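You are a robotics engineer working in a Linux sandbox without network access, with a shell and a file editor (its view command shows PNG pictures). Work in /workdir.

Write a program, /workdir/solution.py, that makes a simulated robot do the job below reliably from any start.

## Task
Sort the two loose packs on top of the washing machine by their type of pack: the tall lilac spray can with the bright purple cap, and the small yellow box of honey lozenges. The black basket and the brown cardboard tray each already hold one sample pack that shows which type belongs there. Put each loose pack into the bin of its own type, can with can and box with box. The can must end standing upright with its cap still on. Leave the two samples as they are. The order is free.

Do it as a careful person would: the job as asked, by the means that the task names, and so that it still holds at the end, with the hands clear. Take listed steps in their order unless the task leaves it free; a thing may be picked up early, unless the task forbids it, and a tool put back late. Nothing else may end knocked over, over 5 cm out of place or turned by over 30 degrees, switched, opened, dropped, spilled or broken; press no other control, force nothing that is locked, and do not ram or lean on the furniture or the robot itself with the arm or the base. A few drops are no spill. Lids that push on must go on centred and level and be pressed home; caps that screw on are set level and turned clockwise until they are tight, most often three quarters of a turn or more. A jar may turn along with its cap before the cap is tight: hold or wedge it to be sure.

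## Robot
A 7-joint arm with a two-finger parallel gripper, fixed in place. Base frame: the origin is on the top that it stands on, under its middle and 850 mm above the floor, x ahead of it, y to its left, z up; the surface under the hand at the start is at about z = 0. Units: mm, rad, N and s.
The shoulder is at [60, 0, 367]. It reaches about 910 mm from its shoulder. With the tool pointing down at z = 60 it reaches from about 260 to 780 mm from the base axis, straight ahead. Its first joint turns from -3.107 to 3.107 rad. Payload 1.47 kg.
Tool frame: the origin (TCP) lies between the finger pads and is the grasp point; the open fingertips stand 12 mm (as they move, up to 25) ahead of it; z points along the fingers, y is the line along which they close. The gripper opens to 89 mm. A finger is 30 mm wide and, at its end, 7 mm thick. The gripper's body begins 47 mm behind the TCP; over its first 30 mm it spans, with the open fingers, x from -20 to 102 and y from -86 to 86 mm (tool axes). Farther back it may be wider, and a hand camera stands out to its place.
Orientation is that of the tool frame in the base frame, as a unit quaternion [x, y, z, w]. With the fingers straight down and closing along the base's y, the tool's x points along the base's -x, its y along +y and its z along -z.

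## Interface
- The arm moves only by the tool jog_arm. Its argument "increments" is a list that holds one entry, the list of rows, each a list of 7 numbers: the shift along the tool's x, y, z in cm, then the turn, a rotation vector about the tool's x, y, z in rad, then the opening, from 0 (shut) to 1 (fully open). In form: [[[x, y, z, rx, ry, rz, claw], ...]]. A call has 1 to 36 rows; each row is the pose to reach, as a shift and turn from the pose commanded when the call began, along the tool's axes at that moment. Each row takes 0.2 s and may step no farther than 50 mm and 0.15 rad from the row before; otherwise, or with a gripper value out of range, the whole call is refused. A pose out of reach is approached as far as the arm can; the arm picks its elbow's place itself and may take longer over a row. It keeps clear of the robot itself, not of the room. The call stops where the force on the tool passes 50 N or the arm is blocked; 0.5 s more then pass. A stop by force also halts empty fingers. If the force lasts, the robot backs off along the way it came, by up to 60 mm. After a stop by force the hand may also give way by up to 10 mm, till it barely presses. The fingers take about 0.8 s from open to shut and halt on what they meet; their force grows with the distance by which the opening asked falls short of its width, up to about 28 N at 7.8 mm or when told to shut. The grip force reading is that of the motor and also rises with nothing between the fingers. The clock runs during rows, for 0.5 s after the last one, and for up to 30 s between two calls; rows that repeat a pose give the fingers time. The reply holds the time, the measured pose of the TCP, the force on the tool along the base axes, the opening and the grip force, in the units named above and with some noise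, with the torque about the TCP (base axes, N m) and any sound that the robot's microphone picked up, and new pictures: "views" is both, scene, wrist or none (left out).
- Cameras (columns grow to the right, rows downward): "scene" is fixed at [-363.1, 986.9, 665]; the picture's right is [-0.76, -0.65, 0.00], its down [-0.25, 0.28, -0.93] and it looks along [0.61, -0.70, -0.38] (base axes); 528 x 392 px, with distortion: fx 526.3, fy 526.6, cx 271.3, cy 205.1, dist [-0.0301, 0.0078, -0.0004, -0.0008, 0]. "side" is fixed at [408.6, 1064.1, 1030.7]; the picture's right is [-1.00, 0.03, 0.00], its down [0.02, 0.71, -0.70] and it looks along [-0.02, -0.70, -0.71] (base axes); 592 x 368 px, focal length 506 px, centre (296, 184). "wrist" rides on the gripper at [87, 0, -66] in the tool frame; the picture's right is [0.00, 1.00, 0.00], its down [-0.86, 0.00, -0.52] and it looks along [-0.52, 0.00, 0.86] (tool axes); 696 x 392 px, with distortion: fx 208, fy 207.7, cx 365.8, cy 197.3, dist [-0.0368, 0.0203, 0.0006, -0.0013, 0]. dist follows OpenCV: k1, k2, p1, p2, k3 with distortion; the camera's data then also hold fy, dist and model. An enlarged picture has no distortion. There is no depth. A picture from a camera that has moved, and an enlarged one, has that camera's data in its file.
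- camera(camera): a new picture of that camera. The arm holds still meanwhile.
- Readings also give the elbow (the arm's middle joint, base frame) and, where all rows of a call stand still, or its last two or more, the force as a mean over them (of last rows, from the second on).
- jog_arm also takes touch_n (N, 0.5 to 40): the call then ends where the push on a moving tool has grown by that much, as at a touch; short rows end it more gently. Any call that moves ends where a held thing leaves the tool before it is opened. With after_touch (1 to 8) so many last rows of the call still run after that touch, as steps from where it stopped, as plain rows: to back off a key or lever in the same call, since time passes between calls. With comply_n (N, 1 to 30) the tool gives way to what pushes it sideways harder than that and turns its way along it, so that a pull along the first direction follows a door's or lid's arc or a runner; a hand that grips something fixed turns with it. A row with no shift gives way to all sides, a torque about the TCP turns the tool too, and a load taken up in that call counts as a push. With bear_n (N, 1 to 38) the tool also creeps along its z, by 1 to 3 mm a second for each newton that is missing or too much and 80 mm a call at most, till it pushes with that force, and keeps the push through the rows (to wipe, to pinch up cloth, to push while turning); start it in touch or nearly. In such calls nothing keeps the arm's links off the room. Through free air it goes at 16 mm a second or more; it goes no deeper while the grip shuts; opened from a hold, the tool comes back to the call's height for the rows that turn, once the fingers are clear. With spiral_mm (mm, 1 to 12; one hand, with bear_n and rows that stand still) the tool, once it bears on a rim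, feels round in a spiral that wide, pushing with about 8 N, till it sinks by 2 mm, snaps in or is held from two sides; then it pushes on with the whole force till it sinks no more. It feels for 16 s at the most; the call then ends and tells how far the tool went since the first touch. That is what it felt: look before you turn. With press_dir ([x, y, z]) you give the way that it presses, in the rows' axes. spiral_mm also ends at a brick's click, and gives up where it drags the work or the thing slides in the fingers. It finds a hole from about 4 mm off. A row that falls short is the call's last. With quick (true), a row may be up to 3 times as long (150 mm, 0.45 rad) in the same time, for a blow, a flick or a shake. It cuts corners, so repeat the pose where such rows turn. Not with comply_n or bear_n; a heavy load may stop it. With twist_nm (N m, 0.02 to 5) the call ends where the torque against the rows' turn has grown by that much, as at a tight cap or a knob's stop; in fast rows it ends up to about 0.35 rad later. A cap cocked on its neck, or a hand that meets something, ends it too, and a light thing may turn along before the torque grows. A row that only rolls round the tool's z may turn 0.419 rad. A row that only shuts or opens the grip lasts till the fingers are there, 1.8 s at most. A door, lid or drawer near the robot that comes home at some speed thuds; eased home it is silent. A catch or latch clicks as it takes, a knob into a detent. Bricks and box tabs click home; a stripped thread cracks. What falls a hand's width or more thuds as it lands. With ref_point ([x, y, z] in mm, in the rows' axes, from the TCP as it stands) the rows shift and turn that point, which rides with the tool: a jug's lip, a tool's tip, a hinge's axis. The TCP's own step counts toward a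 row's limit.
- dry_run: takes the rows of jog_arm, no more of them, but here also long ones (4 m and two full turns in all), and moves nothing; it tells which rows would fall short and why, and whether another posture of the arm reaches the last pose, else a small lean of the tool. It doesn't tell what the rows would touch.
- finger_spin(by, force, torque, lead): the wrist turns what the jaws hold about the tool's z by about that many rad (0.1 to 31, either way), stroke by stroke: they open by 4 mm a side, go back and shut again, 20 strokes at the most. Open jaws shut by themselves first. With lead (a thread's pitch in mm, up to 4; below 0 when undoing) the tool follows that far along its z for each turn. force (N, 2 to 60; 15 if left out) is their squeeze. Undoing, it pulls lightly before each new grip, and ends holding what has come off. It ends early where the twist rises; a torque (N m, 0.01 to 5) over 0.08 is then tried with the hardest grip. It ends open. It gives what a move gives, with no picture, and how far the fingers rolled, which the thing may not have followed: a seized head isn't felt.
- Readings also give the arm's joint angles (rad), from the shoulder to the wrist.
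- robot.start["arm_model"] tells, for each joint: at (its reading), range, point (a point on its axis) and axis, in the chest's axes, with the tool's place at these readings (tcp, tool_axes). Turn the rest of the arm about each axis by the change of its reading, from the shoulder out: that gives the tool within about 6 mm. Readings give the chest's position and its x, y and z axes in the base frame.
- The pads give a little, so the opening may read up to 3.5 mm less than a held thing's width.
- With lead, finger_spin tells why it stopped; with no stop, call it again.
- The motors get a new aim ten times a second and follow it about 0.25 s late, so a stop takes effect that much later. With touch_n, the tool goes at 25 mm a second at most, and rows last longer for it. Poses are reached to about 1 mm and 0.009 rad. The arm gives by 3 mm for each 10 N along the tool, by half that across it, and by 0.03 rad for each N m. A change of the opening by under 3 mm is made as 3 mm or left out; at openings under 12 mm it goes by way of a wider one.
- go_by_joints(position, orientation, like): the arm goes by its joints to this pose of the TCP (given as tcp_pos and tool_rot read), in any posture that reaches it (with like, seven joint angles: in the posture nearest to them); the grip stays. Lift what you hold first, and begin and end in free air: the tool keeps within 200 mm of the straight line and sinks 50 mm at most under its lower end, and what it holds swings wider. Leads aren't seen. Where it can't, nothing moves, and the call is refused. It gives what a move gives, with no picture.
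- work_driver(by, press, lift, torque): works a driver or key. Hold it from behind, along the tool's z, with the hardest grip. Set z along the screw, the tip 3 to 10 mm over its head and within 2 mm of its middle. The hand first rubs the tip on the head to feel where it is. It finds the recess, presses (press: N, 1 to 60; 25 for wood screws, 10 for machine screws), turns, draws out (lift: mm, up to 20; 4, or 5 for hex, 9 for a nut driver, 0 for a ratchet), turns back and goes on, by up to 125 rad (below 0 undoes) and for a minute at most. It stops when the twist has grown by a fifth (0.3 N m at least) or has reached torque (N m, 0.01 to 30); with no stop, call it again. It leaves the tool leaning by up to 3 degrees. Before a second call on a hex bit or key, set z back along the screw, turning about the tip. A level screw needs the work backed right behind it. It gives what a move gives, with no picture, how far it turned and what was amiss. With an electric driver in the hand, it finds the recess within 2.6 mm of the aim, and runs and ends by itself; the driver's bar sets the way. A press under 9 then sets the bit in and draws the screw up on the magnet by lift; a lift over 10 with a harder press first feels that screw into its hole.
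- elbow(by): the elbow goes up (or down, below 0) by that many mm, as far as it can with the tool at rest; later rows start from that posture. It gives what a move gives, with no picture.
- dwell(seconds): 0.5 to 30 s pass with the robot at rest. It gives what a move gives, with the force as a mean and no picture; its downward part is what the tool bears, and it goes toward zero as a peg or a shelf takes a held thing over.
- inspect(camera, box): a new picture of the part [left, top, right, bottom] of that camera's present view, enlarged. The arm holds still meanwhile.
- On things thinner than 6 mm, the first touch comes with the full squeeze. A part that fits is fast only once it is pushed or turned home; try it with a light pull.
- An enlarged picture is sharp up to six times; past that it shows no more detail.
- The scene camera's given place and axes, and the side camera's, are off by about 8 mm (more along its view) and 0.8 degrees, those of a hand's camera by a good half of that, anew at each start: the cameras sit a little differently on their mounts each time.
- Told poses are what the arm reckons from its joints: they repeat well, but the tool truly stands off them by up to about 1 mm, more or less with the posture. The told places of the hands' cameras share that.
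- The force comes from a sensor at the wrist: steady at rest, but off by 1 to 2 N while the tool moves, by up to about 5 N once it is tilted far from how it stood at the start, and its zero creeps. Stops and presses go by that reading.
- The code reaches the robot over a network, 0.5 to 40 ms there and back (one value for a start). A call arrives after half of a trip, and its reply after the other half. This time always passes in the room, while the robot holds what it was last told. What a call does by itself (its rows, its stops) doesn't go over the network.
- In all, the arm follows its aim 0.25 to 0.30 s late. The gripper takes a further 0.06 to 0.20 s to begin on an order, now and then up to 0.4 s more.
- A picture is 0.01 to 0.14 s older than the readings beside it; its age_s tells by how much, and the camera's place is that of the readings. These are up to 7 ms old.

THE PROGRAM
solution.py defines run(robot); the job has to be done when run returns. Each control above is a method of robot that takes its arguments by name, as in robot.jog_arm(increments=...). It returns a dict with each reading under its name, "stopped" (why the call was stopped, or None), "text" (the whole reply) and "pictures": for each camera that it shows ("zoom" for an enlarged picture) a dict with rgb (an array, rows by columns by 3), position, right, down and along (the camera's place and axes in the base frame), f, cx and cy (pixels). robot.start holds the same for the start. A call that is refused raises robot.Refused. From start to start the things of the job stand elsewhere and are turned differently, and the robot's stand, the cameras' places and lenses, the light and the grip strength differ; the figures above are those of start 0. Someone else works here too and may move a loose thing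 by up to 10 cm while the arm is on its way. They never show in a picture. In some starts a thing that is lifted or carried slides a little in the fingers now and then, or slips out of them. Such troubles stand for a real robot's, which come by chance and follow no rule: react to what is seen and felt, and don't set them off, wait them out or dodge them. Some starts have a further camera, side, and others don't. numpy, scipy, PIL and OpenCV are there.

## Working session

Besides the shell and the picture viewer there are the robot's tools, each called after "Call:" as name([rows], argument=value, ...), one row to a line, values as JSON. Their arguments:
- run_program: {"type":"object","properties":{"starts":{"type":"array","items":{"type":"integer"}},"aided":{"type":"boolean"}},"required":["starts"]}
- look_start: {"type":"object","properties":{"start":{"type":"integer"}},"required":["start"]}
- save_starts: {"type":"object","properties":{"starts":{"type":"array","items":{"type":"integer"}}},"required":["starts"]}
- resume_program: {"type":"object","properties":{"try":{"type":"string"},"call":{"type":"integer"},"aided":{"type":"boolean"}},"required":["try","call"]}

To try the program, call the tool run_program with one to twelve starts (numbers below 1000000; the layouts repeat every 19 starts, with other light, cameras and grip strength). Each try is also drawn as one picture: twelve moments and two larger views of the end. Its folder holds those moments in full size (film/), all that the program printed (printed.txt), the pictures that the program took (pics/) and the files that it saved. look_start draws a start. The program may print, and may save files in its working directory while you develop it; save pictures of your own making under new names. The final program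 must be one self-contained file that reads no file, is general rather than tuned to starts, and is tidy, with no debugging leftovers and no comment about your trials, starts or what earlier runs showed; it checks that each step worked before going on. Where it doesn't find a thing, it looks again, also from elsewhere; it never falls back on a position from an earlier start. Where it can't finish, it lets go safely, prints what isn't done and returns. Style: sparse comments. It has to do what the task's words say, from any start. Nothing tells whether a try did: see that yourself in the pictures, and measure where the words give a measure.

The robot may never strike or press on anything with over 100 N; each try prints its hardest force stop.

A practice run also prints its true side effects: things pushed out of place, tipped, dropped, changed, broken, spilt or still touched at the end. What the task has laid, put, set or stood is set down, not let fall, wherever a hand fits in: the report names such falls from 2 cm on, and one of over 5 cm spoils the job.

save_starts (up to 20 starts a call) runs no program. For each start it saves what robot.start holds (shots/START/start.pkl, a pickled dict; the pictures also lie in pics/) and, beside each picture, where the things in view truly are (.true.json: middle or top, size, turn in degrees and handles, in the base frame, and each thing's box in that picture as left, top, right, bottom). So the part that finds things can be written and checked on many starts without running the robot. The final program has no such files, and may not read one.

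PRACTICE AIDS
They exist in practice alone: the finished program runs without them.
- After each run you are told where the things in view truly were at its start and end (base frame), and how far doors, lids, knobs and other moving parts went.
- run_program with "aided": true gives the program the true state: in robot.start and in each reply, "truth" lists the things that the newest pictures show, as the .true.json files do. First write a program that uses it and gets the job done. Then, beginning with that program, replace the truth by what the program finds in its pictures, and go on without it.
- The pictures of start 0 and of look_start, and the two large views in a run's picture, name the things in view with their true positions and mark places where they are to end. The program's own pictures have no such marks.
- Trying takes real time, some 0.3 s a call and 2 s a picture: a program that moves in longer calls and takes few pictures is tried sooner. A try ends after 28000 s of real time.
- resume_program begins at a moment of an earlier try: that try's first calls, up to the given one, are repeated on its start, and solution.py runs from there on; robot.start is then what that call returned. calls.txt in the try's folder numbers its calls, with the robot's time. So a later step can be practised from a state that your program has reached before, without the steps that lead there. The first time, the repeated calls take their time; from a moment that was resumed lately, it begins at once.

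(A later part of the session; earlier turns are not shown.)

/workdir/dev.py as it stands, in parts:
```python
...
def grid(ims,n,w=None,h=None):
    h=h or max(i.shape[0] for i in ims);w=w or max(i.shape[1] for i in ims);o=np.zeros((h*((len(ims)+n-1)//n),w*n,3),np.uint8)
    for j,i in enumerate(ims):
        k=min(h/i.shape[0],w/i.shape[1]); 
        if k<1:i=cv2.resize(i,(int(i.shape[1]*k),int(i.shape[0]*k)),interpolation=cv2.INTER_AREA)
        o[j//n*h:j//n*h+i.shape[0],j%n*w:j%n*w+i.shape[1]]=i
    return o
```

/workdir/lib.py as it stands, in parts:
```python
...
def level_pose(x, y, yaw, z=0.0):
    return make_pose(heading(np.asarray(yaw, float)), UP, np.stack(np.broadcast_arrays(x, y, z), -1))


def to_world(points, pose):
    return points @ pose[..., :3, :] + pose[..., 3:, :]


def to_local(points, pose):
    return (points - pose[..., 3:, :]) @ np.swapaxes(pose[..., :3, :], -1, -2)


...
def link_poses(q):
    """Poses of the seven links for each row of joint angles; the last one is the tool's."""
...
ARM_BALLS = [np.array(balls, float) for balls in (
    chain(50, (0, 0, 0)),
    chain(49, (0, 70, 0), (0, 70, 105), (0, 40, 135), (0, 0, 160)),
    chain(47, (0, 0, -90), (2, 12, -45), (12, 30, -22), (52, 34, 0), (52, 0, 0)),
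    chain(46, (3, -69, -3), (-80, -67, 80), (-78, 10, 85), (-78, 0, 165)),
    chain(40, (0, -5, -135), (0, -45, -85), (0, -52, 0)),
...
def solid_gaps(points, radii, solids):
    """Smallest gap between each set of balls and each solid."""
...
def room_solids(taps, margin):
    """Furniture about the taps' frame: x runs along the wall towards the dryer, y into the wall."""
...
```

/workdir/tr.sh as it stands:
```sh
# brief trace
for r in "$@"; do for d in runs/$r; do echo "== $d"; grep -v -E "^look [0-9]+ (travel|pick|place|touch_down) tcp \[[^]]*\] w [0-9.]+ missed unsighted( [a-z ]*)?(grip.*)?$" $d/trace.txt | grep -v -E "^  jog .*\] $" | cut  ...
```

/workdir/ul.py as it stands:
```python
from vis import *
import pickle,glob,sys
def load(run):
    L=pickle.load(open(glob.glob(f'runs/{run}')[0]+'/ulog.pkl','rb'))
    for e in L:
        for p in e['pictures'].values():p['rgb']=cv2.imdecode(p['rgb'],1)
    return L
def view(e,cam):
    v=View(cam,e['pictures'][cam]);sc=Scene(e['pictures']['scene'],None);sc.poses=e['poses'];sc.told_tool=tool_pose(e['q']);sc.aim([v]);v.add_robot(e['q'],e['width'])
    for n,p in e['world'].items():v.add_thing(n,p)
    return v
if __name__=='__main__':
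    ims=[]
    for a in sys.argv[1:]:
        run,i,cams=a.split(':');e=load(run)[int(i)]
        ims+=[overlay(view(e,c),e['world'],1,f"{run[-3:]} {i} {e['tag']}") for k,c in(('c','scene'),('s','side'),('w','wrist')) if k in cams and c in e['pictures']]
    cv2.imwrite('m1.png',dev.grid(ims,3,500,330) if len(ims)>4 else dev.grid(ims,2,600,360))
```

Call:
run_program(starts=[81,80,83])

```text
start 81: the program ran to its end; ended at 167 s after 111 calls; force stops 0; side effects: none; picture: runs/022_start81/film.png
truly, at the start (base frame, mm): lozenge box middle [254.0, 366.0, 35.0], turned -159.0 degrees; black basket top [353.0, 156.0, 3.0], turned -135.0 degrees; air freshener can middle [370.0, 407.0, 106.0], turned -40.0 degrees; bulb tray top [551.0, 383.0, 3.0], turned -135.0 degrees; face mask box middle [335.0, 103.0, 49.0], turned -135.0 degrees; toiletry basket middle [353.0, 156.0, 59.0], turned -135.0 degrees; air freshener can cap middle [370.0, 407.0, 220.0], turned -40.0 degrees; washer cold valve middle [639.0, -3.0, 170.0], turned to 90.0 degrees (shut 0.0, open 90.0); washer hot valve middle [738.0, 96.0, 170.0], turned to 90.0 degrees (shut 0.0, open 90.0); bulb tray middle [551.0, 383.0, 18.0], turned -135.0 degrees; handkerchief middle [107.0, -66.0, 1.0], its own corners [[99.0, 117.0, 1.0], [-68.0, -28.0, 1.0], [114.0, -240.0, 1.0], [281.0, -95.0, 1.0]], 100% lying open; disinfectant can cap middle [621.0, 453.0, 179.0], turned -135.0 degrees; disinfectant can middle [621.0, 453.0, 87.0], turned -135.0 degrees
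truly, at the end (base frame, mm): lozenge box middle [389.0, 190.0, 39.0], turned -173.0 degrees; air freshener can middle [530.0, 368.0, 110.0], turned -55.0 degrees; bulb tray top [551.0, 383.0, 3.0], turned -135.0 degrees; air freshener can cap middle [530.0, 368.0, 224.0], turned -55.0 degrees; disinfectant can cap middle [621.0, 453.0, 179.0], turned -135.0 degrees; disinfectant can middle [621.0, 453.0, 87.0], turned -135.0 degrees; bulb tray middle [551.0, 383.0, 18.0], turned -135.0 degrees
truly, parts that move: washer cold valve turns from 0 (shut) to 90 (open) degrees: 90 at the start, 90 to 90 on the way, 90 at the end; washer hot valve turns from 0 (shut) to 90 (open) degrees: 90 at the start, 90 to 90 on the way, 90 at the end; washing machine program dial turns from 0 (shut) to 315 (open) degrees: 0 at the start, 0 to 0 on the way, 0 at the end; washing machine soap drawer slides from 0 (shut) to 200 (open) mm: 0 at the start, 0 to 0 on the way, 0 at the end; washing machine start button slides from 0 (shut) to 2 (open) mm: -0 at the start, -0 to -0 on the way, -0 at the end; washing machine power button slides from 0 (shut) to 2 (open) mm: -0 at the start, -0 to -0 on the way, -0 at the end; tumble dryer water tank slides from 0 (shut) to 200 (open) mm: 0 at the start, 0 to 0 on the way, 0 at the end
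The box is in its bin.
The can is in its bin.

start 80: the program ran to its end; ended at 241 s after 156 calls; force stops 0; side effects: none; picture: runs/022_start80/film.png
truly, at the start (base frame, mm): lozenge box middle [155.0, -319.0, 35.0], turned 96.0 degrees; black basket top [350.0, -340.0, 3.0], turned -90.0 degrees; air freshener can middle [46.0, -215.0, 106.0], turned -65.0 degrees; bulb tray top [330.0, -40.0, 3.0], turned -90.0 degrees; air freshener can cap middle [46.0, -215.0, 220.0], turned -65.0 degrees; toiletry basket middle [350.0, -340.0, 59.0], turned -90.0 degrees; handkerchief middle [122.0, -671.0, 1.0], its own corners [[-13.0, -547.0, 1.0], [-29.0, -768.0, 1.0], [250.0, -789.0, 1.0], [266.0, -569.0, 1.0]], 100% lying open; face mask box middle [375.0, -390.0, 49.0], turned -90.0 degrees; tumble dryer water tank middle [-42.0, -642.0, -82.0], slid to 0.0 (shut 0.0, open 200.0); washer cold valve middle [454.0, -250.0, 170.0], turned to 90.0 degrees (shut 0.0, open 90.0); washing machine program dial middle [-124.0, -175.0, -73.0], turned to 0.0 degrees (shut 0.0, open 315.0); stain stick middle [320.0, -567.0, 580.0], turned -98.0 degrees; stain powder tub middle [352.0, -346.0, 586.0], turned -91.0 degrees; stain powder tub middle [354.0, -470.0, 586.0], turned -88.0 degrees
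truly, at the end (base frame, mm): lozenge box middle [349.0, -285.0, 39.0], turned 139.0 degrees; black basket top [350.0, -340.0, 3.0], turned -90.0 degrees; air freshener can middle [330.0, -61.0, 110.0], turned -90.0 degrees; bulb tray top [330.0, -40.0, 3.0], turned -90.0 degrees; stain powder tub middle [352.0, -346.0, 586.0], turned -91.0 degrees; stain powder tub middle [354.0, -470.0, 586.0], turned -88.0 degrees; stain stick middle [320.0, -567.0, 580.0], turned -98.0 degrees; stain powder tub cap middle [352.0, -346.0, 637.0], turned -91.0 degrees; wool wash bottle middle [334.0, -232.0, 623.0], turned -89.0 degrees; stain powder tub cap middle [354.0, -470.0, 637.0], turned -88.0 degrees; stain stick cap middle [320.0, -567.0, 620.0], turned -98.0 degrees; stain stick middle [414.0, -568.0, 580.0], turned -98.0 degrees; washer cold valve middle [454.0, -250.0, 170.0], turned to 90.0 degrees (shut 0.0, open 90.0); wool wash bottle middle [411.0, -235.0, 623.0], turned -89.0 degrees; toiletry basket middle [350.0, -340.0, 59.0], turned -90.0 degrees; face mask box middle [375.0, -390.0, 49.0], turned -90.0 degrees
truly, parts that move: tumble dryer water tank slides from 0 (shut) to 200 (open) mm: 0 at the start, 0 to 0 on the way, 0 at the end; washer cold valve turns from 0 (shut) to 90 (open) degrees: 90 at the start, 90 to 90 on the way, 90 at the end; washing machine program dial turns from 0 (shut) to 315 (open) degrees: 0 at the start, 0 to 0 on the way, 0 at the end; lint vacuum key slides from 0 (shut) to 3 (open) mm: -0 at the start, -0 to -0 on the way, -0 at the end; washer hot valve turns from 0 (shut) to 90 (open) degrees: 90 at the start, 90 to 90 on the way, 90 at the end; washing machine soap drawer slides from 0 (shut) to 200 (open) mm: 0 at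 the start, 0 to 0 on the way, 0 at the end
Looking again: stopped in row 4: the held thing left the tool; the commanded pose is now the measured one
The box is in its bin.
The can is in its bin.

start 83: the program ran to its end; ended at 807 s after 377 calls; force stops 0; side effects: none; picture: runs/022_start83/film.png
truly, at the start (base frame, mm): lozenge box middle [301.0, 93.0, 35.0], turned -169.0 degrees; air freshener can middle [413.0, 324.0, 106.0], turned 61.0 degrees; bulb tray top [713.0, 220.0, 3.0], turned -135.0 degrees; air freshener can cap middle [413.0, 324.0, 220.0], turned 61.0 degrees; disinfectant can cap middle [784.0, 291.0, 179.0], turned -135.0 degrees; washer hot valve middle [738.0, 96.0, 170.0], turned to 90.0 degrees (shut 0.0, open 90.0); washer cold valve middle [639.0, -3.0, 170.0], turned to 90.0 degrees (shut 0.0, open 90.0); disinfectant can middle [784.0, 291.0, 87.0], turned -135.0 degrees; toiletry basket middle [515.0, -6.0, 59.0], turned -135.0 degrees; bulb tray middle [713.0, 220.0, 18.0], turned -135.0 degrees; washing machine program dial middle [283.0, 459.0, -73.0], turned to 0.0 degrees (shut 0.0, open 315.0); washing machine soap drawer middle [476.0, 522.0, -80.0], slid to 0.0 (shut 0.0, open 200.0); face mask box middle [498.0, -59.0, 49.0], turned -135.0 degrees
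truly, at the end (base frame, mm): lozenge box middle [551.0, 28.0, 39.0], turned -88.0 degrees; black basket top [516.0, -6.0, 3.0], turned -135.0 degrees; air freshener can middle [683.0, 186.0, 110.0], turned -47.0 degrees; bulb tray top [716.0, 218.0, 3.0], turned -134.0 degrees; air freshener can cap middle [683.0, 186.0, 224.0], turned -47.0 degrees; fabric softener bottle middle [749.0, 277.0, 653.0], turned -137.0 degrees; disinfectant can cap middle [786.0, 289.0, 179.0], turned -134.0 degrees; washer hot valve middle [738.0, 96.0, 170.0], turned to 90.0 degrees (shut 0.0, open 90.0); disinfectant can middle [786.0, 289.0, 87.0], turned -134.0 degrees; washer cold valve middle [639.0, -3.0, 170.0], turned to 90.0 degrees (shut 0.0, open 90.0); bulb tray middle [716.0, 218.0, 18.0], turned -134.0 degrees
truly, parts that move: washer hot valve turns from 0 (shut) to 90 (open) degrees: 90 at the start, 90 to 90 on the way, 90 at the end; washer cold valve turns from 0 (shut) to 90 (open) degrees: 90 at the start, 90 to 90 on the way, 90 at the end; washing machine program dial turns from 0 (shut) to 315 (open) degrees: 0 at the start, 0 to 0 on the way, 0 at the end; washing machine soap drawer slides from 0 (shut) to 200 (open) mm: 0 at the start, 0 to 0 on the way, 0 at the end; washing machine power button slides from 0 (shut) to 2 (open) mm: -0 at the start, -0 to -0 on the way, -0 at the end; washing machine start button slides from 0 (shut) to 2 (open) mm: -0 at the start, -0 to -0 on the way, -0 at the end; tumble dryer water tank slides from 0 (shut) to 200 (open) mm: 0 at the start, 0 to 0 on the way, 0 at the end; air freshener can button slides from 0 (shut) to 3 (open) mm: -0 at the start, -0 to -0 on the way, -0 at the end
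Looking again: stopped in row 3: the force on the tool changed by as much as was asked; the commanded pose now lies on the row's line, as far along as the tool got
Looking again: the pack has left the fingers
Looking again: stopped in row 6: the force on the tool changed by as much as was asked; the commanded pose now lies on the row's line, as far along as the tool got
Looking again: stopped in row 6: the force on the tool changed by as much as was asked; the commanded pose now lies on the row's line, as far along as the tool got
Looking again: stopped in row 6: the force on the tool changed by as much as was asked; the commanded pose now lies on the row's line, as far along as the tool got
Looking again: stopped in row 6: the force on the tool changed by as much as was asked; the commanded pose now lies on the row's line, as far along as the tool got
Looking again: stopped in row 6: the force on the tool changed by as much as was asked; the commanded pose now lies on the row's line, as far along as the tool got
Looking again: stopped in row 6: the force on the tool changed by as much as was asked; the commanded pose now lies on the row's line, as far along as the tool got
Looking again: stopped in row 6: the force on the tool changed by as much as was asked; the commanded pose now lies on the row's line, as far along as the tool got
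Looking again: stopped in row 6: the force on the tool changed by as much as was asked; the commanded pose now lies on the row's line, as far along as the tool got
Looking again: stopped in row 6: the force on the tool changed by as much as was asked; the commanded pose now lies on the row's line, as far along as the tool got
Looking again: stopped in row 6: the force on the tool changed by as much as was asked; the commanded pose now lies on the row's line, as far along as the tool got
Looking again: stopped in row 6: the force on the tool changed by as much as was asked; the commanded pose now lies on the row's line, as far along as the tool got
Looking again: stopped in row 6: the force on the tool changed by as much as was asked; the commanded pose now lies on the row's line, as far along as the tool got
Looking again: the pack has slid in the fingers
The box is in its bin.
The can is in its bin.
```

```bash
cd /workdir; W=175 bash tr.sh '022_start83' | tail -n +6 | grep -v "^!! stopped" | head -90
```

```text
  jog t 102.4 [549.3  27.   70.6] aim [548.6  27.2  57.5] w 23.6 6.6 f [-0.4, 0.1, -0.8] stopped in row 17: the force on the tool changed by as much 
plan can tray 6s cost 1747 (274 203)
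  jog t 160.1 [440.7 309.4 226. ] aim [579.  253.8 234.2] w 54.4 0.0 f [0.5, 0.8, 0.0] stopped in row 3: the force on the tool changed by as much a heard: thud
look 18 recover tcp [441. 309. 226.] w 54.4 can5 missed can unsighted grip [-26.2   0.3  15.7] [ 0.98  0.01 -0.19]
plan can tray 3s cost 419 (0 181)
look 19 travel tcp [556. 240. 232.] w 44.8 can12 missed can unsighted grip [-37.8   0.6  18.3] [ 0.98  0.01 -0.18]
!! the pack has left the fingers ['place', 'travel', 'check_unchanged', 'check_grip']
look 20 recover tcp [557. 240. 233.] w 44.8 +can missed unsighted can 
look 21 survey tcp [558. 189. 323.] w 45.2 missed unsighted can 
look 22 survey tcp [422. 370. 302.] w 44.8 missed unsighted can 
look 23 survey tcp [377. 213. 302.] w 45.2 missed unsighted can 
look 24 survey tcp [432.  32. 306.] w 44.8 missed unsighted can 
plan can tray 21s cost 20539 (19281 129)
  jog t 257.8 [560.8 237.6  40.1] aim [561.2 239.2  36. ] w 88.8 0.1 f [0.6, -0.2, 1.8] stopped in row 6: the force on the tool changed by as much a
look 28 recover tcp [561. 238.  40.] w 88.8 missed unsighted can 
look 29 survey tcp [647. 286. 301.] w 88.8 missed unsighted can 
look 30 survey tcp [506. 420. 309.] w 88.8 missed unsighted 
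plan can tray 21s cost 22123 (21129 138)
  jog t 325.2 [562.2 231.4  48.5] aim [561.3 232.5  37.1] w 88.8 0.0 f [-0.5, 1.1, 2.4] stopped in row 6: the force on the tool changed by as much a
look 34 recover tcp [562. 231.  48.] w 88.8 missed unsighted 
plan can tray 25s cost 20744 (20156 148)
  jog t 367.0 [560.4 230.4  48.2] aim [558.6 230.1  37.4] w 88.8 0.1 f [-0.2, 0.7, 2.2] stopped in row 6: the force on the tool changed by as much a
look 37 recover tcp [560. 230.  48.] w 88.8 missed unsighted 
plan can tray 22s cost 21290 (20695 151)
  jog t 406.6 [559.3 227.6  48.9] aim [555.9 227.4  37.7] w 88.8 0.0 f [-0.5, 0.2, 2.1] stopped in row 6: the force on the tool changed by as much a
look 40 recover tcp [559. 228.  49.] w 88.8 missed unsighted 
plan can tray 23s cost 20912 (20326 132)
  jog t 447.4 [555.7 225.7  48. ] aim [554.  225.2  38.2] w 88.8 0.0 f [-0.8, 1.1, 1.7] stopped in row 6: the force on the tool changed by as much a
look 43 recover tcp [556. 226.  48.] w 88.8 missed unsighted 
plan can tray 25s cost 21051 (20396 210)
  jog t 489.8 [553.4 223.8  48.3] aim [551.5 223.   38.8] w 88.8 0.2 f [-0.6, 0.6, 2.1] stopped in row 6: the force on the tool changed by as much a
look 46 recover tcp [553. 224.  48.] w 88.8 missed unsighted 
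plan can tray 23s cost 21100 (20529 124)
  jog t 529.5 [551.6 220.8  47.8] aim [549.8 220.8  39. ] w 88.8 0.0 f [-0.4, 0.7, 1.8] stopped in row 6: the force on the tool changed by as much a
look 49 recover tcp [552. 221.  48.] w 88.8 missed unsighted 
plan can tray 23s cost 20549 (19965 132)
  jog t 569.5 [550.1 218.7  48.1] aim [547.6 218.9  39.4] w 88.8 0.0 f [0.0, 0.4, 1.7] stopped in row 6: the force on the tool changed by as much a
look 52 recover tcp [550. 219.  48.] w 88.8 missed unsighted 
plan can tray 20s cost 20362 (19782 150)
  jog t 604.9 [547.4 216.6  48.4] aim [546.1 217.4  39.8] w 88.8 0.1 f [-0.3, 0.9, 1.7] stopped in row 6: the force on the tool changed by as much a
look 55 recover tcp [547. 217.  48.] w 88.8 missed unsighted 
plan can tray 18s cost 19875 (19253 152)
  jog t 639.0 [545.5 216.8  43.9] aim [544.3 216.4  40.4] w 88.8 0.1 f [-0.5, 0.4, 1.7] stopped in row 6: the force on the tool changed by as much a
look 58 recover tcp [545. 217.  44.] w 88.8 missed unsighted 
plan can tray 18s cost 19157 (18578 137)
  jog t 672.9 [545.9 215.9  47.5] aim [544.2 215.8  40.8] w 88.8 0.1 f [0.9, -0.2, 1.6] stopped in row 6: the force on the tool changed by as much a
look 61 recover tcp [546. 216.  47.] w 88.8 missed unsighted 
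plan can tray 18s cost 18491 (17897 121)
  jog t 707.6 [544.2 214.5  47. ] aim [543.3 214.9  41.3] w 88.8 0.0 f [0.8, -0.2, 1.9] stopped in row 6: the force on the tool changed by as much a
look 64 recover tcp [544. 214.  47.] w 88.8 missed unsighted 
plan can tray 22s cost 18054 (17400 135)
look 68 pick tcp [544. 213. 182.] w 53.2 can12 missed unsighted grip [-36.7   0.5  19.8] [ 0.95  0.04 -0.32]
!! the pack has slid in the fingers ['pick', 'check_unchanged']
look 69 recover tcp [544. 213. 182.] w 53.2 can22 missed unsighted grip [-21.5   0.1  35.7] [ 0.75  0.01 -0.66]
plan can tray 5s cost 402 (0 133)
  jog t 788.0 [676.3 195.6 170.2] aim [675.8 195.4 155. ] w 53.2 18.5 f [0.3, 1.4, -2.2] stopped in row 16: the force on the tool changed by as much 
look 74 survey tcp [603. 327. 419.] w 82.0 missed unsighted 
```

View /workdir/runs/022_start83/film.png

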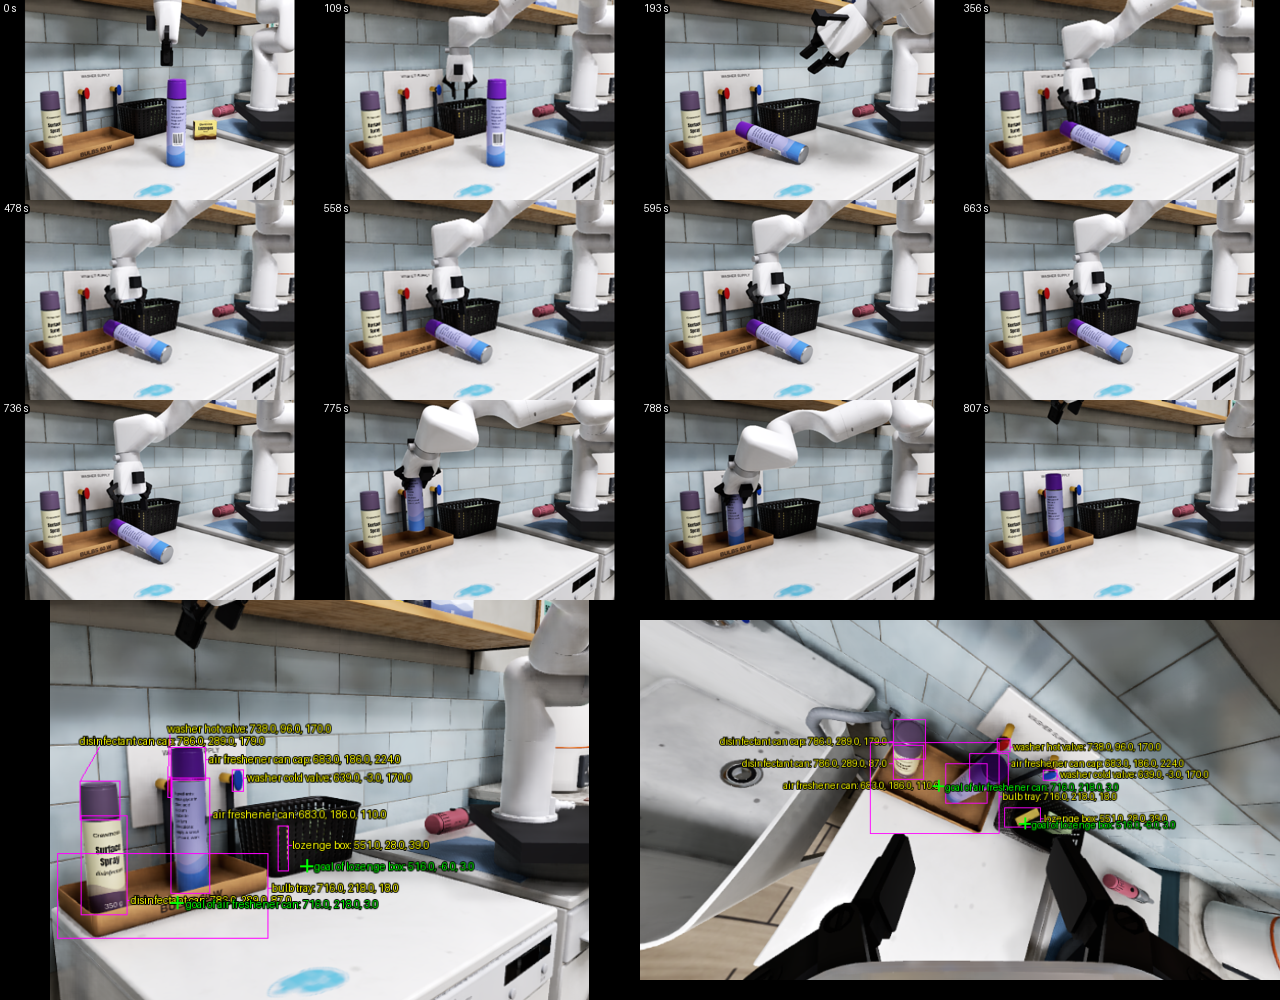

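```bash
cd /workdir; export OMP_NUM_THREADS=1 OPENBLAS_NUM_THREADS=1; python ul.py 022_start83:24:csw 022_start83:34:csw 022_start83:67:csw; python - <<'EOF'
import pickle,numpy as np,cv2,dev
L=pickle.load(open('runs/022_start83/ulog.pkl','rb'))
for i in (20,21,24,27,28,30,34,49,67):print(i,L[i]['world']['can'][[2,3]].round(2).tolist())
ims=[cv2.imread(f'runs/021_start81/pics/{n}.png') for n in ('052_scene','053_side','054_wrist')]+[cv2.imread('runs/021_start81/film/05_87s.png')]
cv2.imwrite('m2.png',dev.grid(ims,2,640,420))
EOF
```

```text
20 [[0.8, -0.6, 0.0], [539.23, 250.85, 27.94]]
21 [[0.8, -0.6, 0.01], [539.76, 253.01, 29.06]]
24 [[0.81, -0.59, 0.01], [541.09, 253.95, 30.07]]
27 [[0.81, -0.59, 0.02], [541.01, 254.05, 30.48]]
28 [[0.81, -0.59, 0.02], [539.78, 253.17, 30.58]]
30 [[0.81, -0.59, 0.02], [537.45, 252.89, 30.89]]
34 [[0.8, -0.6, 0.03], [535.72, 250.06, 31.26]]
49 [[0.75, -0.66, 0.05], [526.01, 240.43, 32.75]]
67 [[0.71, -0.7, 0.07], [521.37, 235.72, 34.77]]
```

View /workdir/m1.png

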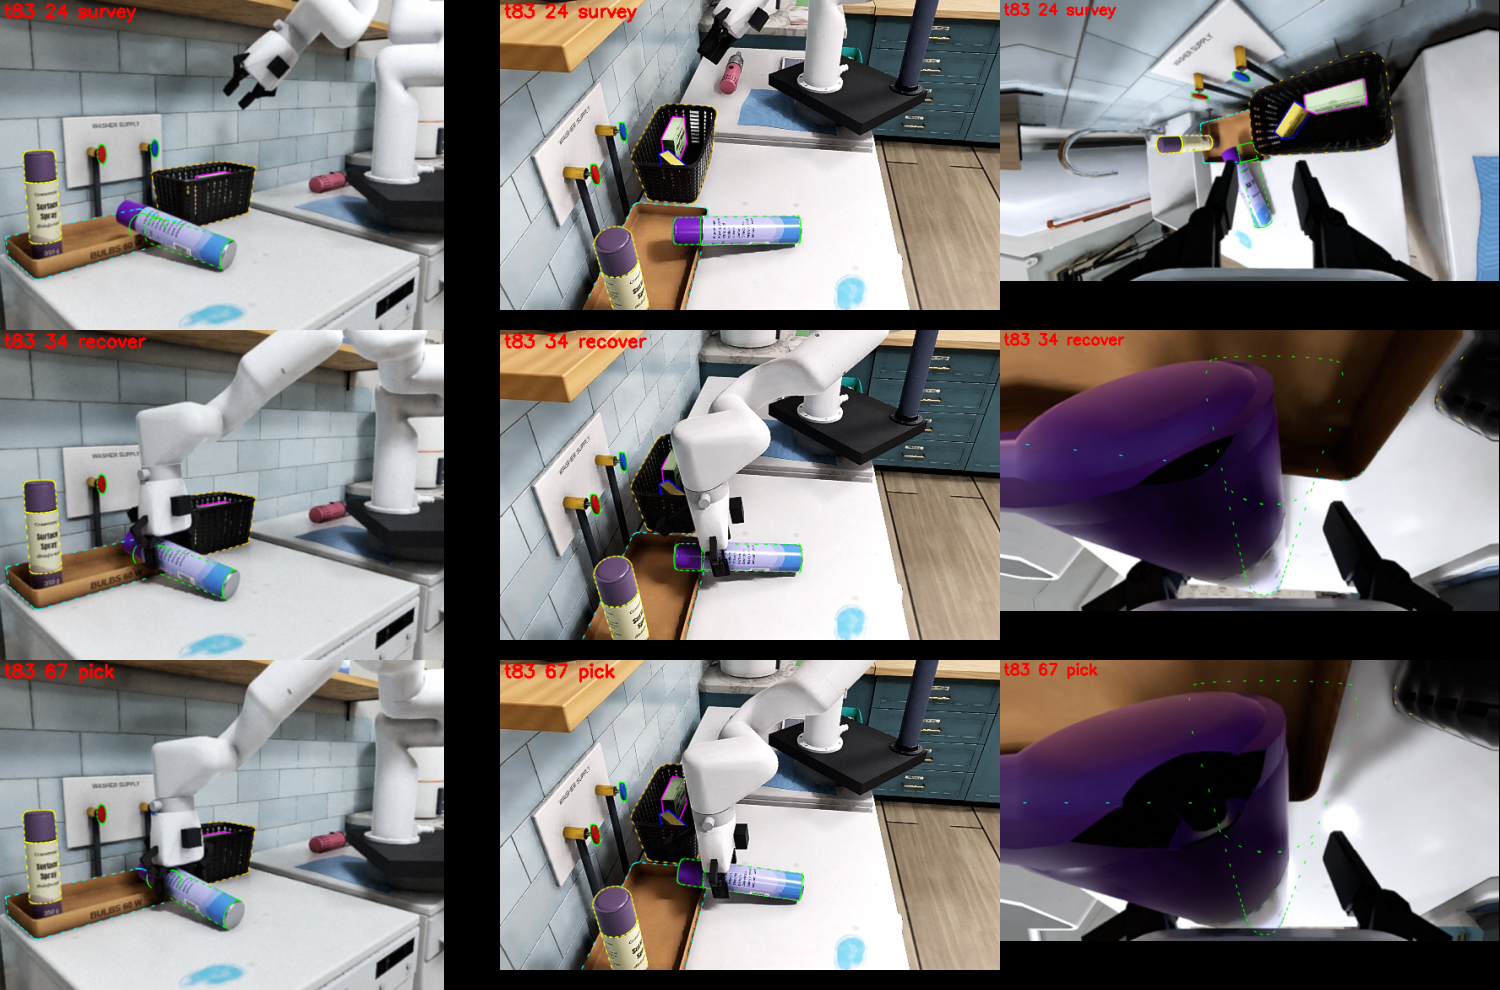

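View /workdir/m2.png

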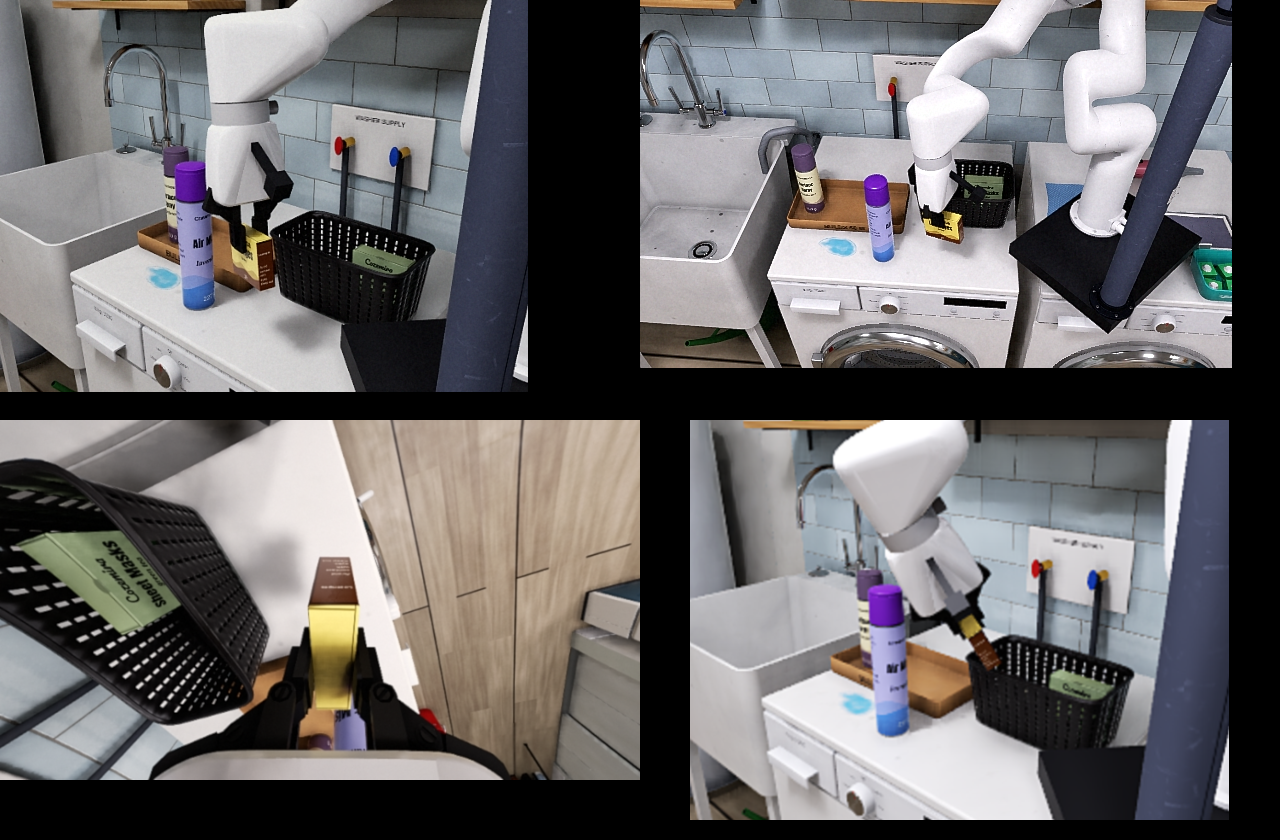

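```bash
cd /workdir; cat > solution.py <<'EOF'
def run(robot):
    s=robot.start
    print({k:s[k] for k in ('time','joint angles','elbow','tcp_pos','stopped') if k in s}); print(s.get('text','')[:900])
EOF
```

```text
(no output)
```

Call:
resume_program(try="021_start81", call=42)

```text
start 81: the program ran to its end; ended at 72 s after 0 calls; force stops 0; side effects: lozenge box is still touched; picture: runs/023_start81/film.png
truly, at the start (base frame, mm): lozenge box middle [254.0, 366.0, 35.0], turned -159.0 degrees; black basket top [353.0, 156.0, 3.0], turned -135.0 degrees; air freshener can middle [370.0, 407.0, 106.0], turned -40.0 degrees; bulb tray top [551.0, 383.0, 3.0], turned -135.0 degrees; face mask box middle [335.0, 103.0, 49.0], turned -135.0 degrees; toiletry basket middle [353.0, 156.0, 59.0], turned -135.0 degrees; air freshener can cap middle [370.0, 407.0, 220.0], turned -40.0 degrees; washer cold valve middle [639.0, -3.0, 170.0], turned to 90.0 degrees (shut 0.0, open 90.0); washer hot valve middle [738.0, 96.0, 170.0], turned to 90.0 degrees (shut 0.0, open 90.0); bulb tray middle [551.0, 383.0, 18.0], turned -135.0 degrees; handkerchief middle [107.0, -66.0, 1.0], its own corners [[99.0, 117.0, 1.0], [-68.0, -28.0, 1.0], [114.0, -240.0, 1.0], [281.0, -95.0, 1.0]], 100% lying open; disinfectant can cap middle [621.0, 453.0, 179.0], turned -135.0 degrees; disinfectant can middle [621.0, 453.0, 87.0], turned -135.0 degrees
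truly, at the end (base frame, mm): lozenge box middle [245.0, 322.0, 149.0], turned -156.0 degrees; air freshener can middle [370.0, 407.0, 106.0], turned -40.0 degrees; bulb tray top [551.0, 383.0, 3.0], turned -135.0 degrees; air freshener can cap middle [370.0, 407.0, 220.0], turned -40.0 degrees; toiletry basket middle [353.0, 156.0, 59.0], turned -135.0 degrees; face mask box middle [335.0, 103.0, 49.0], turned -135.0 degrees; washing machine program dial middle [283.0, 459.0, -73.0], turned to 0.0 degrees (shut 0.0, open 315.0); bulb tray middle [551.0, 383.0, 18.0], turned -135.0 degrees; disinfectant can cap middle [621.0, 453.0, 179.0], turned -135.0 degrees; washing machine soap drawer middle [476.0, 522.0, -80.0], slid to 0.0 (shut 0.0, open 200.0); disinfectant can middle [621.0, 453.0, 87.0], turned -135.0 degrees; tumble dryer water tank middle [12.0, 71.0, -82.0], slid to 0.0 (shut 0.0, open 200.0)
truly, parts that move: washer cold valve turns from 0 (shut) to 90 (open) degrees: 90 at the start, 90 to 90 on the way, 90 at the end; washer hot valve turns from 0 (shut) to 90 (open) degrees: 90 at the start, 90 to 90 on the way, 90 at the end; washing machine soap drawer slides from 0 (shut) to 200 (open) mm: 0 at the start, 0 to 0 on the way, 0 at the end; washing machine program dial turns from 0 (shut) to 315 (open) degrees: 0 at the start, 0 to 0 on the way, 0 at the end; tumble dryer water tank slides from 0 (shut) to 200 (open) mm: 0 at the start, 0 to 0 on the way, 0 at the end
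{'time': 72.3, 'joint angles': [-0.536, 0.578, 1.557, 2.436, -0.668, 0.922, -2.035], 'elbow': [225.0, -36.9, 611.8], 'tcp_pos': [251.3, 325.5, 183.9], 'stopped': 'the arm was blocked (forearm on something outside); the commanded pose is now the measured one'}
time: 72.3
tcp_pos: [251.3, 325.5, 183.9]
tool_rot: [-0.204, 0.977, -0.014, -0.053]
force: [0.7, 0.2, -0.4]
moment: [-0.02, 0.1, 0.0]
grip_width: 23.6
grasp_force: 10.3
joint angles: [-0.536, 0.578, 1.557, 2.436, -0.668, 0.922, -2.035]
elbow: [225.0, -36.9, 611.8]
the forearm leant on something, up to 42 N
chest position: [0.0, -0.0, 367.0]
chest axes: [[1.0, 0.0, 0.0001], [0.0, 1.0, 0.0], [-0.0001, 0.0, 1.0]]
hardest press of base, trunk or arm so far: 40 N
stops so far: 1
stopped: the arm was blocked (forearm on something outside); the commanded pose is now the measured one
```

Call:
resume_program(try="021_start81", call=41)

```text
start 81: the program ran to its end; ended at 71 s after 0 calls; force stops 0; side effects: lozenge box is still touched; picture: runs/024_start81/film.png
truly, at the start (base frame, mm): lozenge box middle [254.0, 366.0, 35.0], turned -159.0 degrees; black basket top [353.0, 156.0, 3.0], turned -135.0 degrees; air freshener can middle [370.0, 407.0, 106.0], turned -40.0 degrees; bulb tray top [551.0, 383.0, 3.0], turned -135.0 degrees; face mask box middle [335.0, 103.0, 49.0], turned -135.0 degrees; toiletry basket middle [353.0, 156.0, 59.0], turned -135.0 degrees; air freshener can cap middle [370.0, 407.0, 220.0], turned -40.0 degrees; washer cold valve middle [639.0, -3.0, 170.0], turned to 90.0 degrees (shut 0.0, open 90.0); washer hot valve middle [738.0, 96.0, 170.0], turned to 90.0 degrees (shut 0.0, open 90.0); bulb tray middle [551.0, 383.0, 18.0], turned -135.0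 degrees; handkerchief middle [107.0, -66.0, 1.0], its own corners [[99.0, 117.0, 1.0], [-68.0, -28.0, 1.0], [114.0, -240.0, 1.0], [281.0, -95.0, 1.0]], 100% lying open; disinfectant can cap middle [621.0, 453.0, 179.0], turned -135.0 degrees; disinfectant can middle [621.0, 453.0, 87.0], turned -135.0 degrees
truly, at the end (base frame, mm): lozenge box middle [243.0, 324.0, 149.0], turned -156.0 degrees; air freshener can middle [370.0, 407.0, 106.0], turned -40.0 degrees; bulb tray top [551.0, 383.0, 3.0], turned -135.0 degrees; air freshener can cap middle [370.0, 407.0, 220.0], turned -40.0 degrees; toiletry basket middle [353.0, 156.0, 59.0], turned -135.0 degrees; face mask box middle [335.0, 103.0, 49.0], turned -135.0 degrees; washing machine program dial middle [283.0, 459.0, -73.0], turned to 0.0 degrees (shut 0.0, open 315.0); bulb tray middle [551.0, 383.0, 18.0], turned -135.0 degrees; disinfectant can cap middle [621.0, 453.0, 179.0], turned -135.0 degrees; washing machine soap drawer middle [476.0, 522.0, -80.0], slid to 0.0 (shut 0.0, open 200.0); disinfectant can middle [621.0, 453.0, 87.0], turned -135.0 degrees; tumble dryer water tank middle [12.0, 71.0, -82.0], slid to 0.0 (shut 0.0, open 200.0)
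truly, parts that move: washer cold valve turns from 0 (shut) to 90 (open) degrees: 90 at the start, 90 to 90 on the way, 90 at the end; washer hot valve turns from 0 (shut) to 90 (open) degrees: 90 at the start, 90 to 90 on the way, 90 at the end; washing machine soap drawer slides from 0 (shut) to 200 (open) mm: 0 at the start, 0 to 0 on the way, 0 at the end; washing machine program dial turns from 0 (shut) to 315 (open) degrees: 0 at the start, 0 to 0 on the way, 0 at the end; tumble dryer water tank slides from 0 (shut) to 200 (open) mm: 0 at the start, 0 to 0 on the way, 0 at the end
{'time': 71.4, 'joint angles': [-0.534, 0.576, 1.553, 2.436, -0.654, 0.913, -2.047], 'elbow': [225.0, -36.9, 611.8], 'tcp_pos': [249.9, 327.3, 184.1], 'stopped': None}
time: 71.4
tcp_pos: [249.9, 327.3, 184.1]
tool_rot: [-0.205, 0.977, -0.008, -0.058]
force: [0.6, 0.0, -0.3]
moment: [-0.01, 0.06, -0.02]
grip_width: 23.6
grasp_force: 10.3
joint angles: [-0.534, 0.576, 1.553, 2.436, -0.654, 0.913, -2.047]
elbow: [225.0, -36.9, 611.8]
the forearm leant on something, up to 8 N
chest position: [-0.1, -0.0, 367.0]
chest axes: [[1.0, 0.0, 0.0002], [0.0, 1.0, 0.0], [-0.0002, 0.0, 1.0]]
```

Call:
resume_program(try="021_start81", call=39)

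```text
start 81: the program ran to its end; ended at 69 s after 0 calls; force stops 0; side effects: lozenge box is still touched; picture: runs/025_start81/film.png
truly, at the start (base frame, mm): lozenge box middle [254.0, 366.0, 35.0], turned -159.0 degrees; black basket top [353.0, 156.0, 3.0], turned -135.0 degrees; air freshener can middle [370.0, 407.0, 106.0], turned -40.0 degrees; bulb tray top [551.0, 383.0, 3.0], turned -135.0 degrees; face mask box middle [335.0, 103.0, 49.0], turned -135.0 degrees; toiletry basket middle [353.0, 156.0, 59.0], turned -135.0 degrees; air freshener can cap middle [370.0, 407.0, 220.0], turned -40.0 degrees; washer cold valve middle [639.0, -3.0, 170.0], turned to 90.0 degrees (shut 0.0, open 90.0); washer hot valve middle [738.0, 96.0, 170.0], turned to 90.0 degrees (shut 0.0, open 90.0); bulb tray middle [551.0, 383.0, 18.0], turned -135.0 degrees; handkerchief middle [107.0, -66.0, 1.0], its own corners [[99.0, 117.0, 1.0], [-68.0, -28.0, 1.0], [114.0, -240.0, 1.0], [281.0, -95.0, 1.0]], 100% lying open; disinfectant can cap middle [621.0, 453.0, 179.0], turned -135.0 degrees; disinfectant can middle [621.0, 453.0, 87.0], turned -135.0 degrees
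truly, at the end (base frame, mm): lozenge box middle [242.0, 325.0, 150.0], turned -156.0 degrees; air freshener can middle [370.0, 407.0, 106.0], turned -40.0 degrees; bulb tray top [551.0, 383.0, 3.0], turned -135.0 degrees; air freshener can cap middle [370.0, 407.0, 220.0], turned -40.0 degrees; toiletry basket middle [353.0, 156.0, 59.0], turned -135.0 degrees; face mask box middle [335.0, 103.0, 49.0], turned -135.0 degrees; washing machine program dial middle [283.0, 459.0, -73.0], turned to 0.0 degrees (shut 0.0, open 315.0); bulb tray middle [551.0, 383.0, 18.0], turned -135.0 degrees; disinfectant can cap middle [621.0, 453.0, 179.0], turned -135.0 degrees; washing machine soap drawer middle [476.0, 522.0, -80.0], slid to 0.0 (shut 0.0, open 200.0); disinfectant can middle [621.0, 453.0, 87.0], turned -135.0 degrees; tumble dryer water tank middle [12.0, 71.0, -82.0], slid to 0.0 (shut 0.0, open 200.0)
truly, parts that move: washer cold valve turns from 0 (shut) to 90 (open) degrees: 90 at the start, 90 to 90 on the way, 90 at the end; washer hot valve turns from 0 (shut) to 90 (open) degrees: 90 at the start, 90 to 90 on the way, 90 at the end; washing machine soap drawer slides from 0 (shut) to 200 (open) mm: 0 at the start, 0 to 0 on the way, 0 at the end; washing machine program dial turns from 0 (shut) to 315 (open) degrees: 0 at the start, 0 to 0 on the way, 0 at the end; tumble dryer water tank slides from 0 (shut) to 200 (open) mm: 0 at the start, 0 to 0 on the way, 0 at the end
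{'time': 69.4, 'joint angles': [-0.532, 0.223, 1.539, 2.47, -0.216, 0.771, -2.375], 'elbow': [144.0, 11.1, 651.8], 'tcp_pos': [249.3, 328.1, 185.1], 'stopped': None}
time: 69.4
tcp_pos: [249.3, 328.1, 185.1]
tool_rot: [-0.205, 0.977, -0.008, -0.059]
force: [0.4, -0.4, -0.4]
moment: [0.07, 0.04, -0.02]
grip_width: 23.6
grasp_force: 10.3
joint angles: [-0.532, 0.223, 1.539, 2.47, -0.216, 0.771, -2.375]
elbow: [144.0, 11.1, 651.8]
joints allow a turn about the tool's z of: [5.585, -1.222]
chest position: [0.0, -0.0, 367.0]
chest axes: [[1.0, 0.0, 0.0], [0.0, 1.0, 0.0], [0.0, 0.0, 1.0]]
```

```bash
cd /workdir; export OMP_NUM_THREADS=1 OPENBLAS_NUM_THREADS=1; cp final_v1.txt solution.py; python - <<'EOF'
from lib import *
import pickle
np.set_printoptions(suppress=True,precision=0,linewidth=170)
taps=level_pose(688.5,46.5,np.radians(-135))
L=pickle.load(open('runs/022_start81/ulog.pkl','rb'));print(L[5]['world']['taps'].round(2).tolist())
for q in ([-0.532, 0.223, 1.539, 2.47, -0.216, 0.771, -2.375],[-0.534, 0.576, 1.553, 2.436, -0.654, 0.913, -2.047]):
    q=np.array(q);links=link_poses(q[None])[0]
    for j,b in enumerate(ARM_BALLS):
        P=to_world(b[:,:3],links[j]);g=np.array([solid_gaps(p[None,None],[r],room_solids(taps,10))[0] for p,r in zip(P,b[:,3])])
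        k=np.unravel_index(g.argmin(),g.shape)
        print(j,'gap %.0f'%g.min(),'solid',k[1],'ball',b[k[0]],'world',P[k[0]],'taps frame',to_local(P[k[0]][None],taps)[0])
EOF
python - <<'EOF'
import json,glob,numpy as np
from lib import *
np.set_printoptions(suppress=True,precision=0,linewidth=170)
seen={}
for f in glob.glob('/workdir/shots/*/**/*.true.json',recursive=True):
    d=json.load(open(f));T=d if isinstance(d,list) else d.get('things',d)
    if not seen:print(f,str(d)[:600]);seen['x']=1
EOF
```

```text
[[-0.71, -0.71, -0.0], [0.71, -0.71, 0.0], [-0.0, -0.0, 1.0], [690.94, 43.19, -0.35]]
0 gap 221 solid 3 ball [ 0.  0.  0. 50.] world [ 60.   0. 367.] taps frame [ 477. -412.  367.]
1 gap 148 solid 3 ball [  0.   0. 160.  49.] world [ 90. -18. 523.] taps frame [ 468. -377.  523.]
2 gap 133 solid 3 ball [52.  0.  0. 47.] world [144.  11. 652.] taps frame [ 410. -360.  652.]
3 gap 68 solid 3 ball [  3. -69.  -3.  46.] world [199. -28. 638.] taps frame [ 399. -294.  638.]
4 gap 181 solid 3 ball [  0. -45. -85.  40.] world [274. 198. 497.] taps frame [ 186. -400.  497.]
5 gap 259 solid 3 ball [ 0.  8.  1. 45.] world [241. 271. 436.] taps frame [ 158. -475.  436.]
0 gap 221 solid 3 ball [ 0.  0.  0. 50.] world [ 60.   0. 367.] taps frame [ 477. -412.  367.]
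1 gap 98 solid 3 ball [  0.   0. 160.  49.] world [135. -44. 501.] taps frame [ 456. -327.  501.]
2 gap 42 solid 3 ball [52.  0.  0. 47.] world [225. -37. 612.] taps frame [ 387. -269.  612.]
3 gap -14 solid 3 ball [  3. -69.  -3.  46.] world [272. -71. 575.] taps frame [ 377. -212.  575.]
4 gap 147 solid 3 ball [   0.  -25. -110.   40.] world [300. 176. 501.] taps frame [ 183. -367.  501.]
5 gap 237 solid 3 ball [ 0.  8.  1. 45.] world [265. 262. 433.] taps frame [ 147. -452.  433.]
/workdir/shots/3/pics/000_wrist.true.json {'time_s': 0.0, 'things': [{'name': 'lozenge box', 'centre': [424.0, 158.0, 35.0], 'size': [85.0, 24.0, 70.0], 'yaw': -107.0, 'tilt': 0, 'foot_top_z': [0.0, 70.0], 'box': [412, 184, 478, 231]}, {'name': 'black basket', 'top': [501.0, 8.0, 3.0], 'size': [200.0, 100.0], 'yaw': -135.0}, {'name': 'air freshener can', 'centre': [431.0, 347.0, 106.0], 'size': [54.0, 54.0, 212.0], 'yaw': 88.0, 'tilt': 0, 'foot_top_z': [0.0, 212.0], 'box': [523, 186, 736, 322]}, {'name': 'bulb tray', 'top': [699.0, 234.0, 3.0], 'size': [260.0, 130.0], 'yaw': -135.0}, {'name': 'face mask box', 'centre': [484.0, -45.0, 
```

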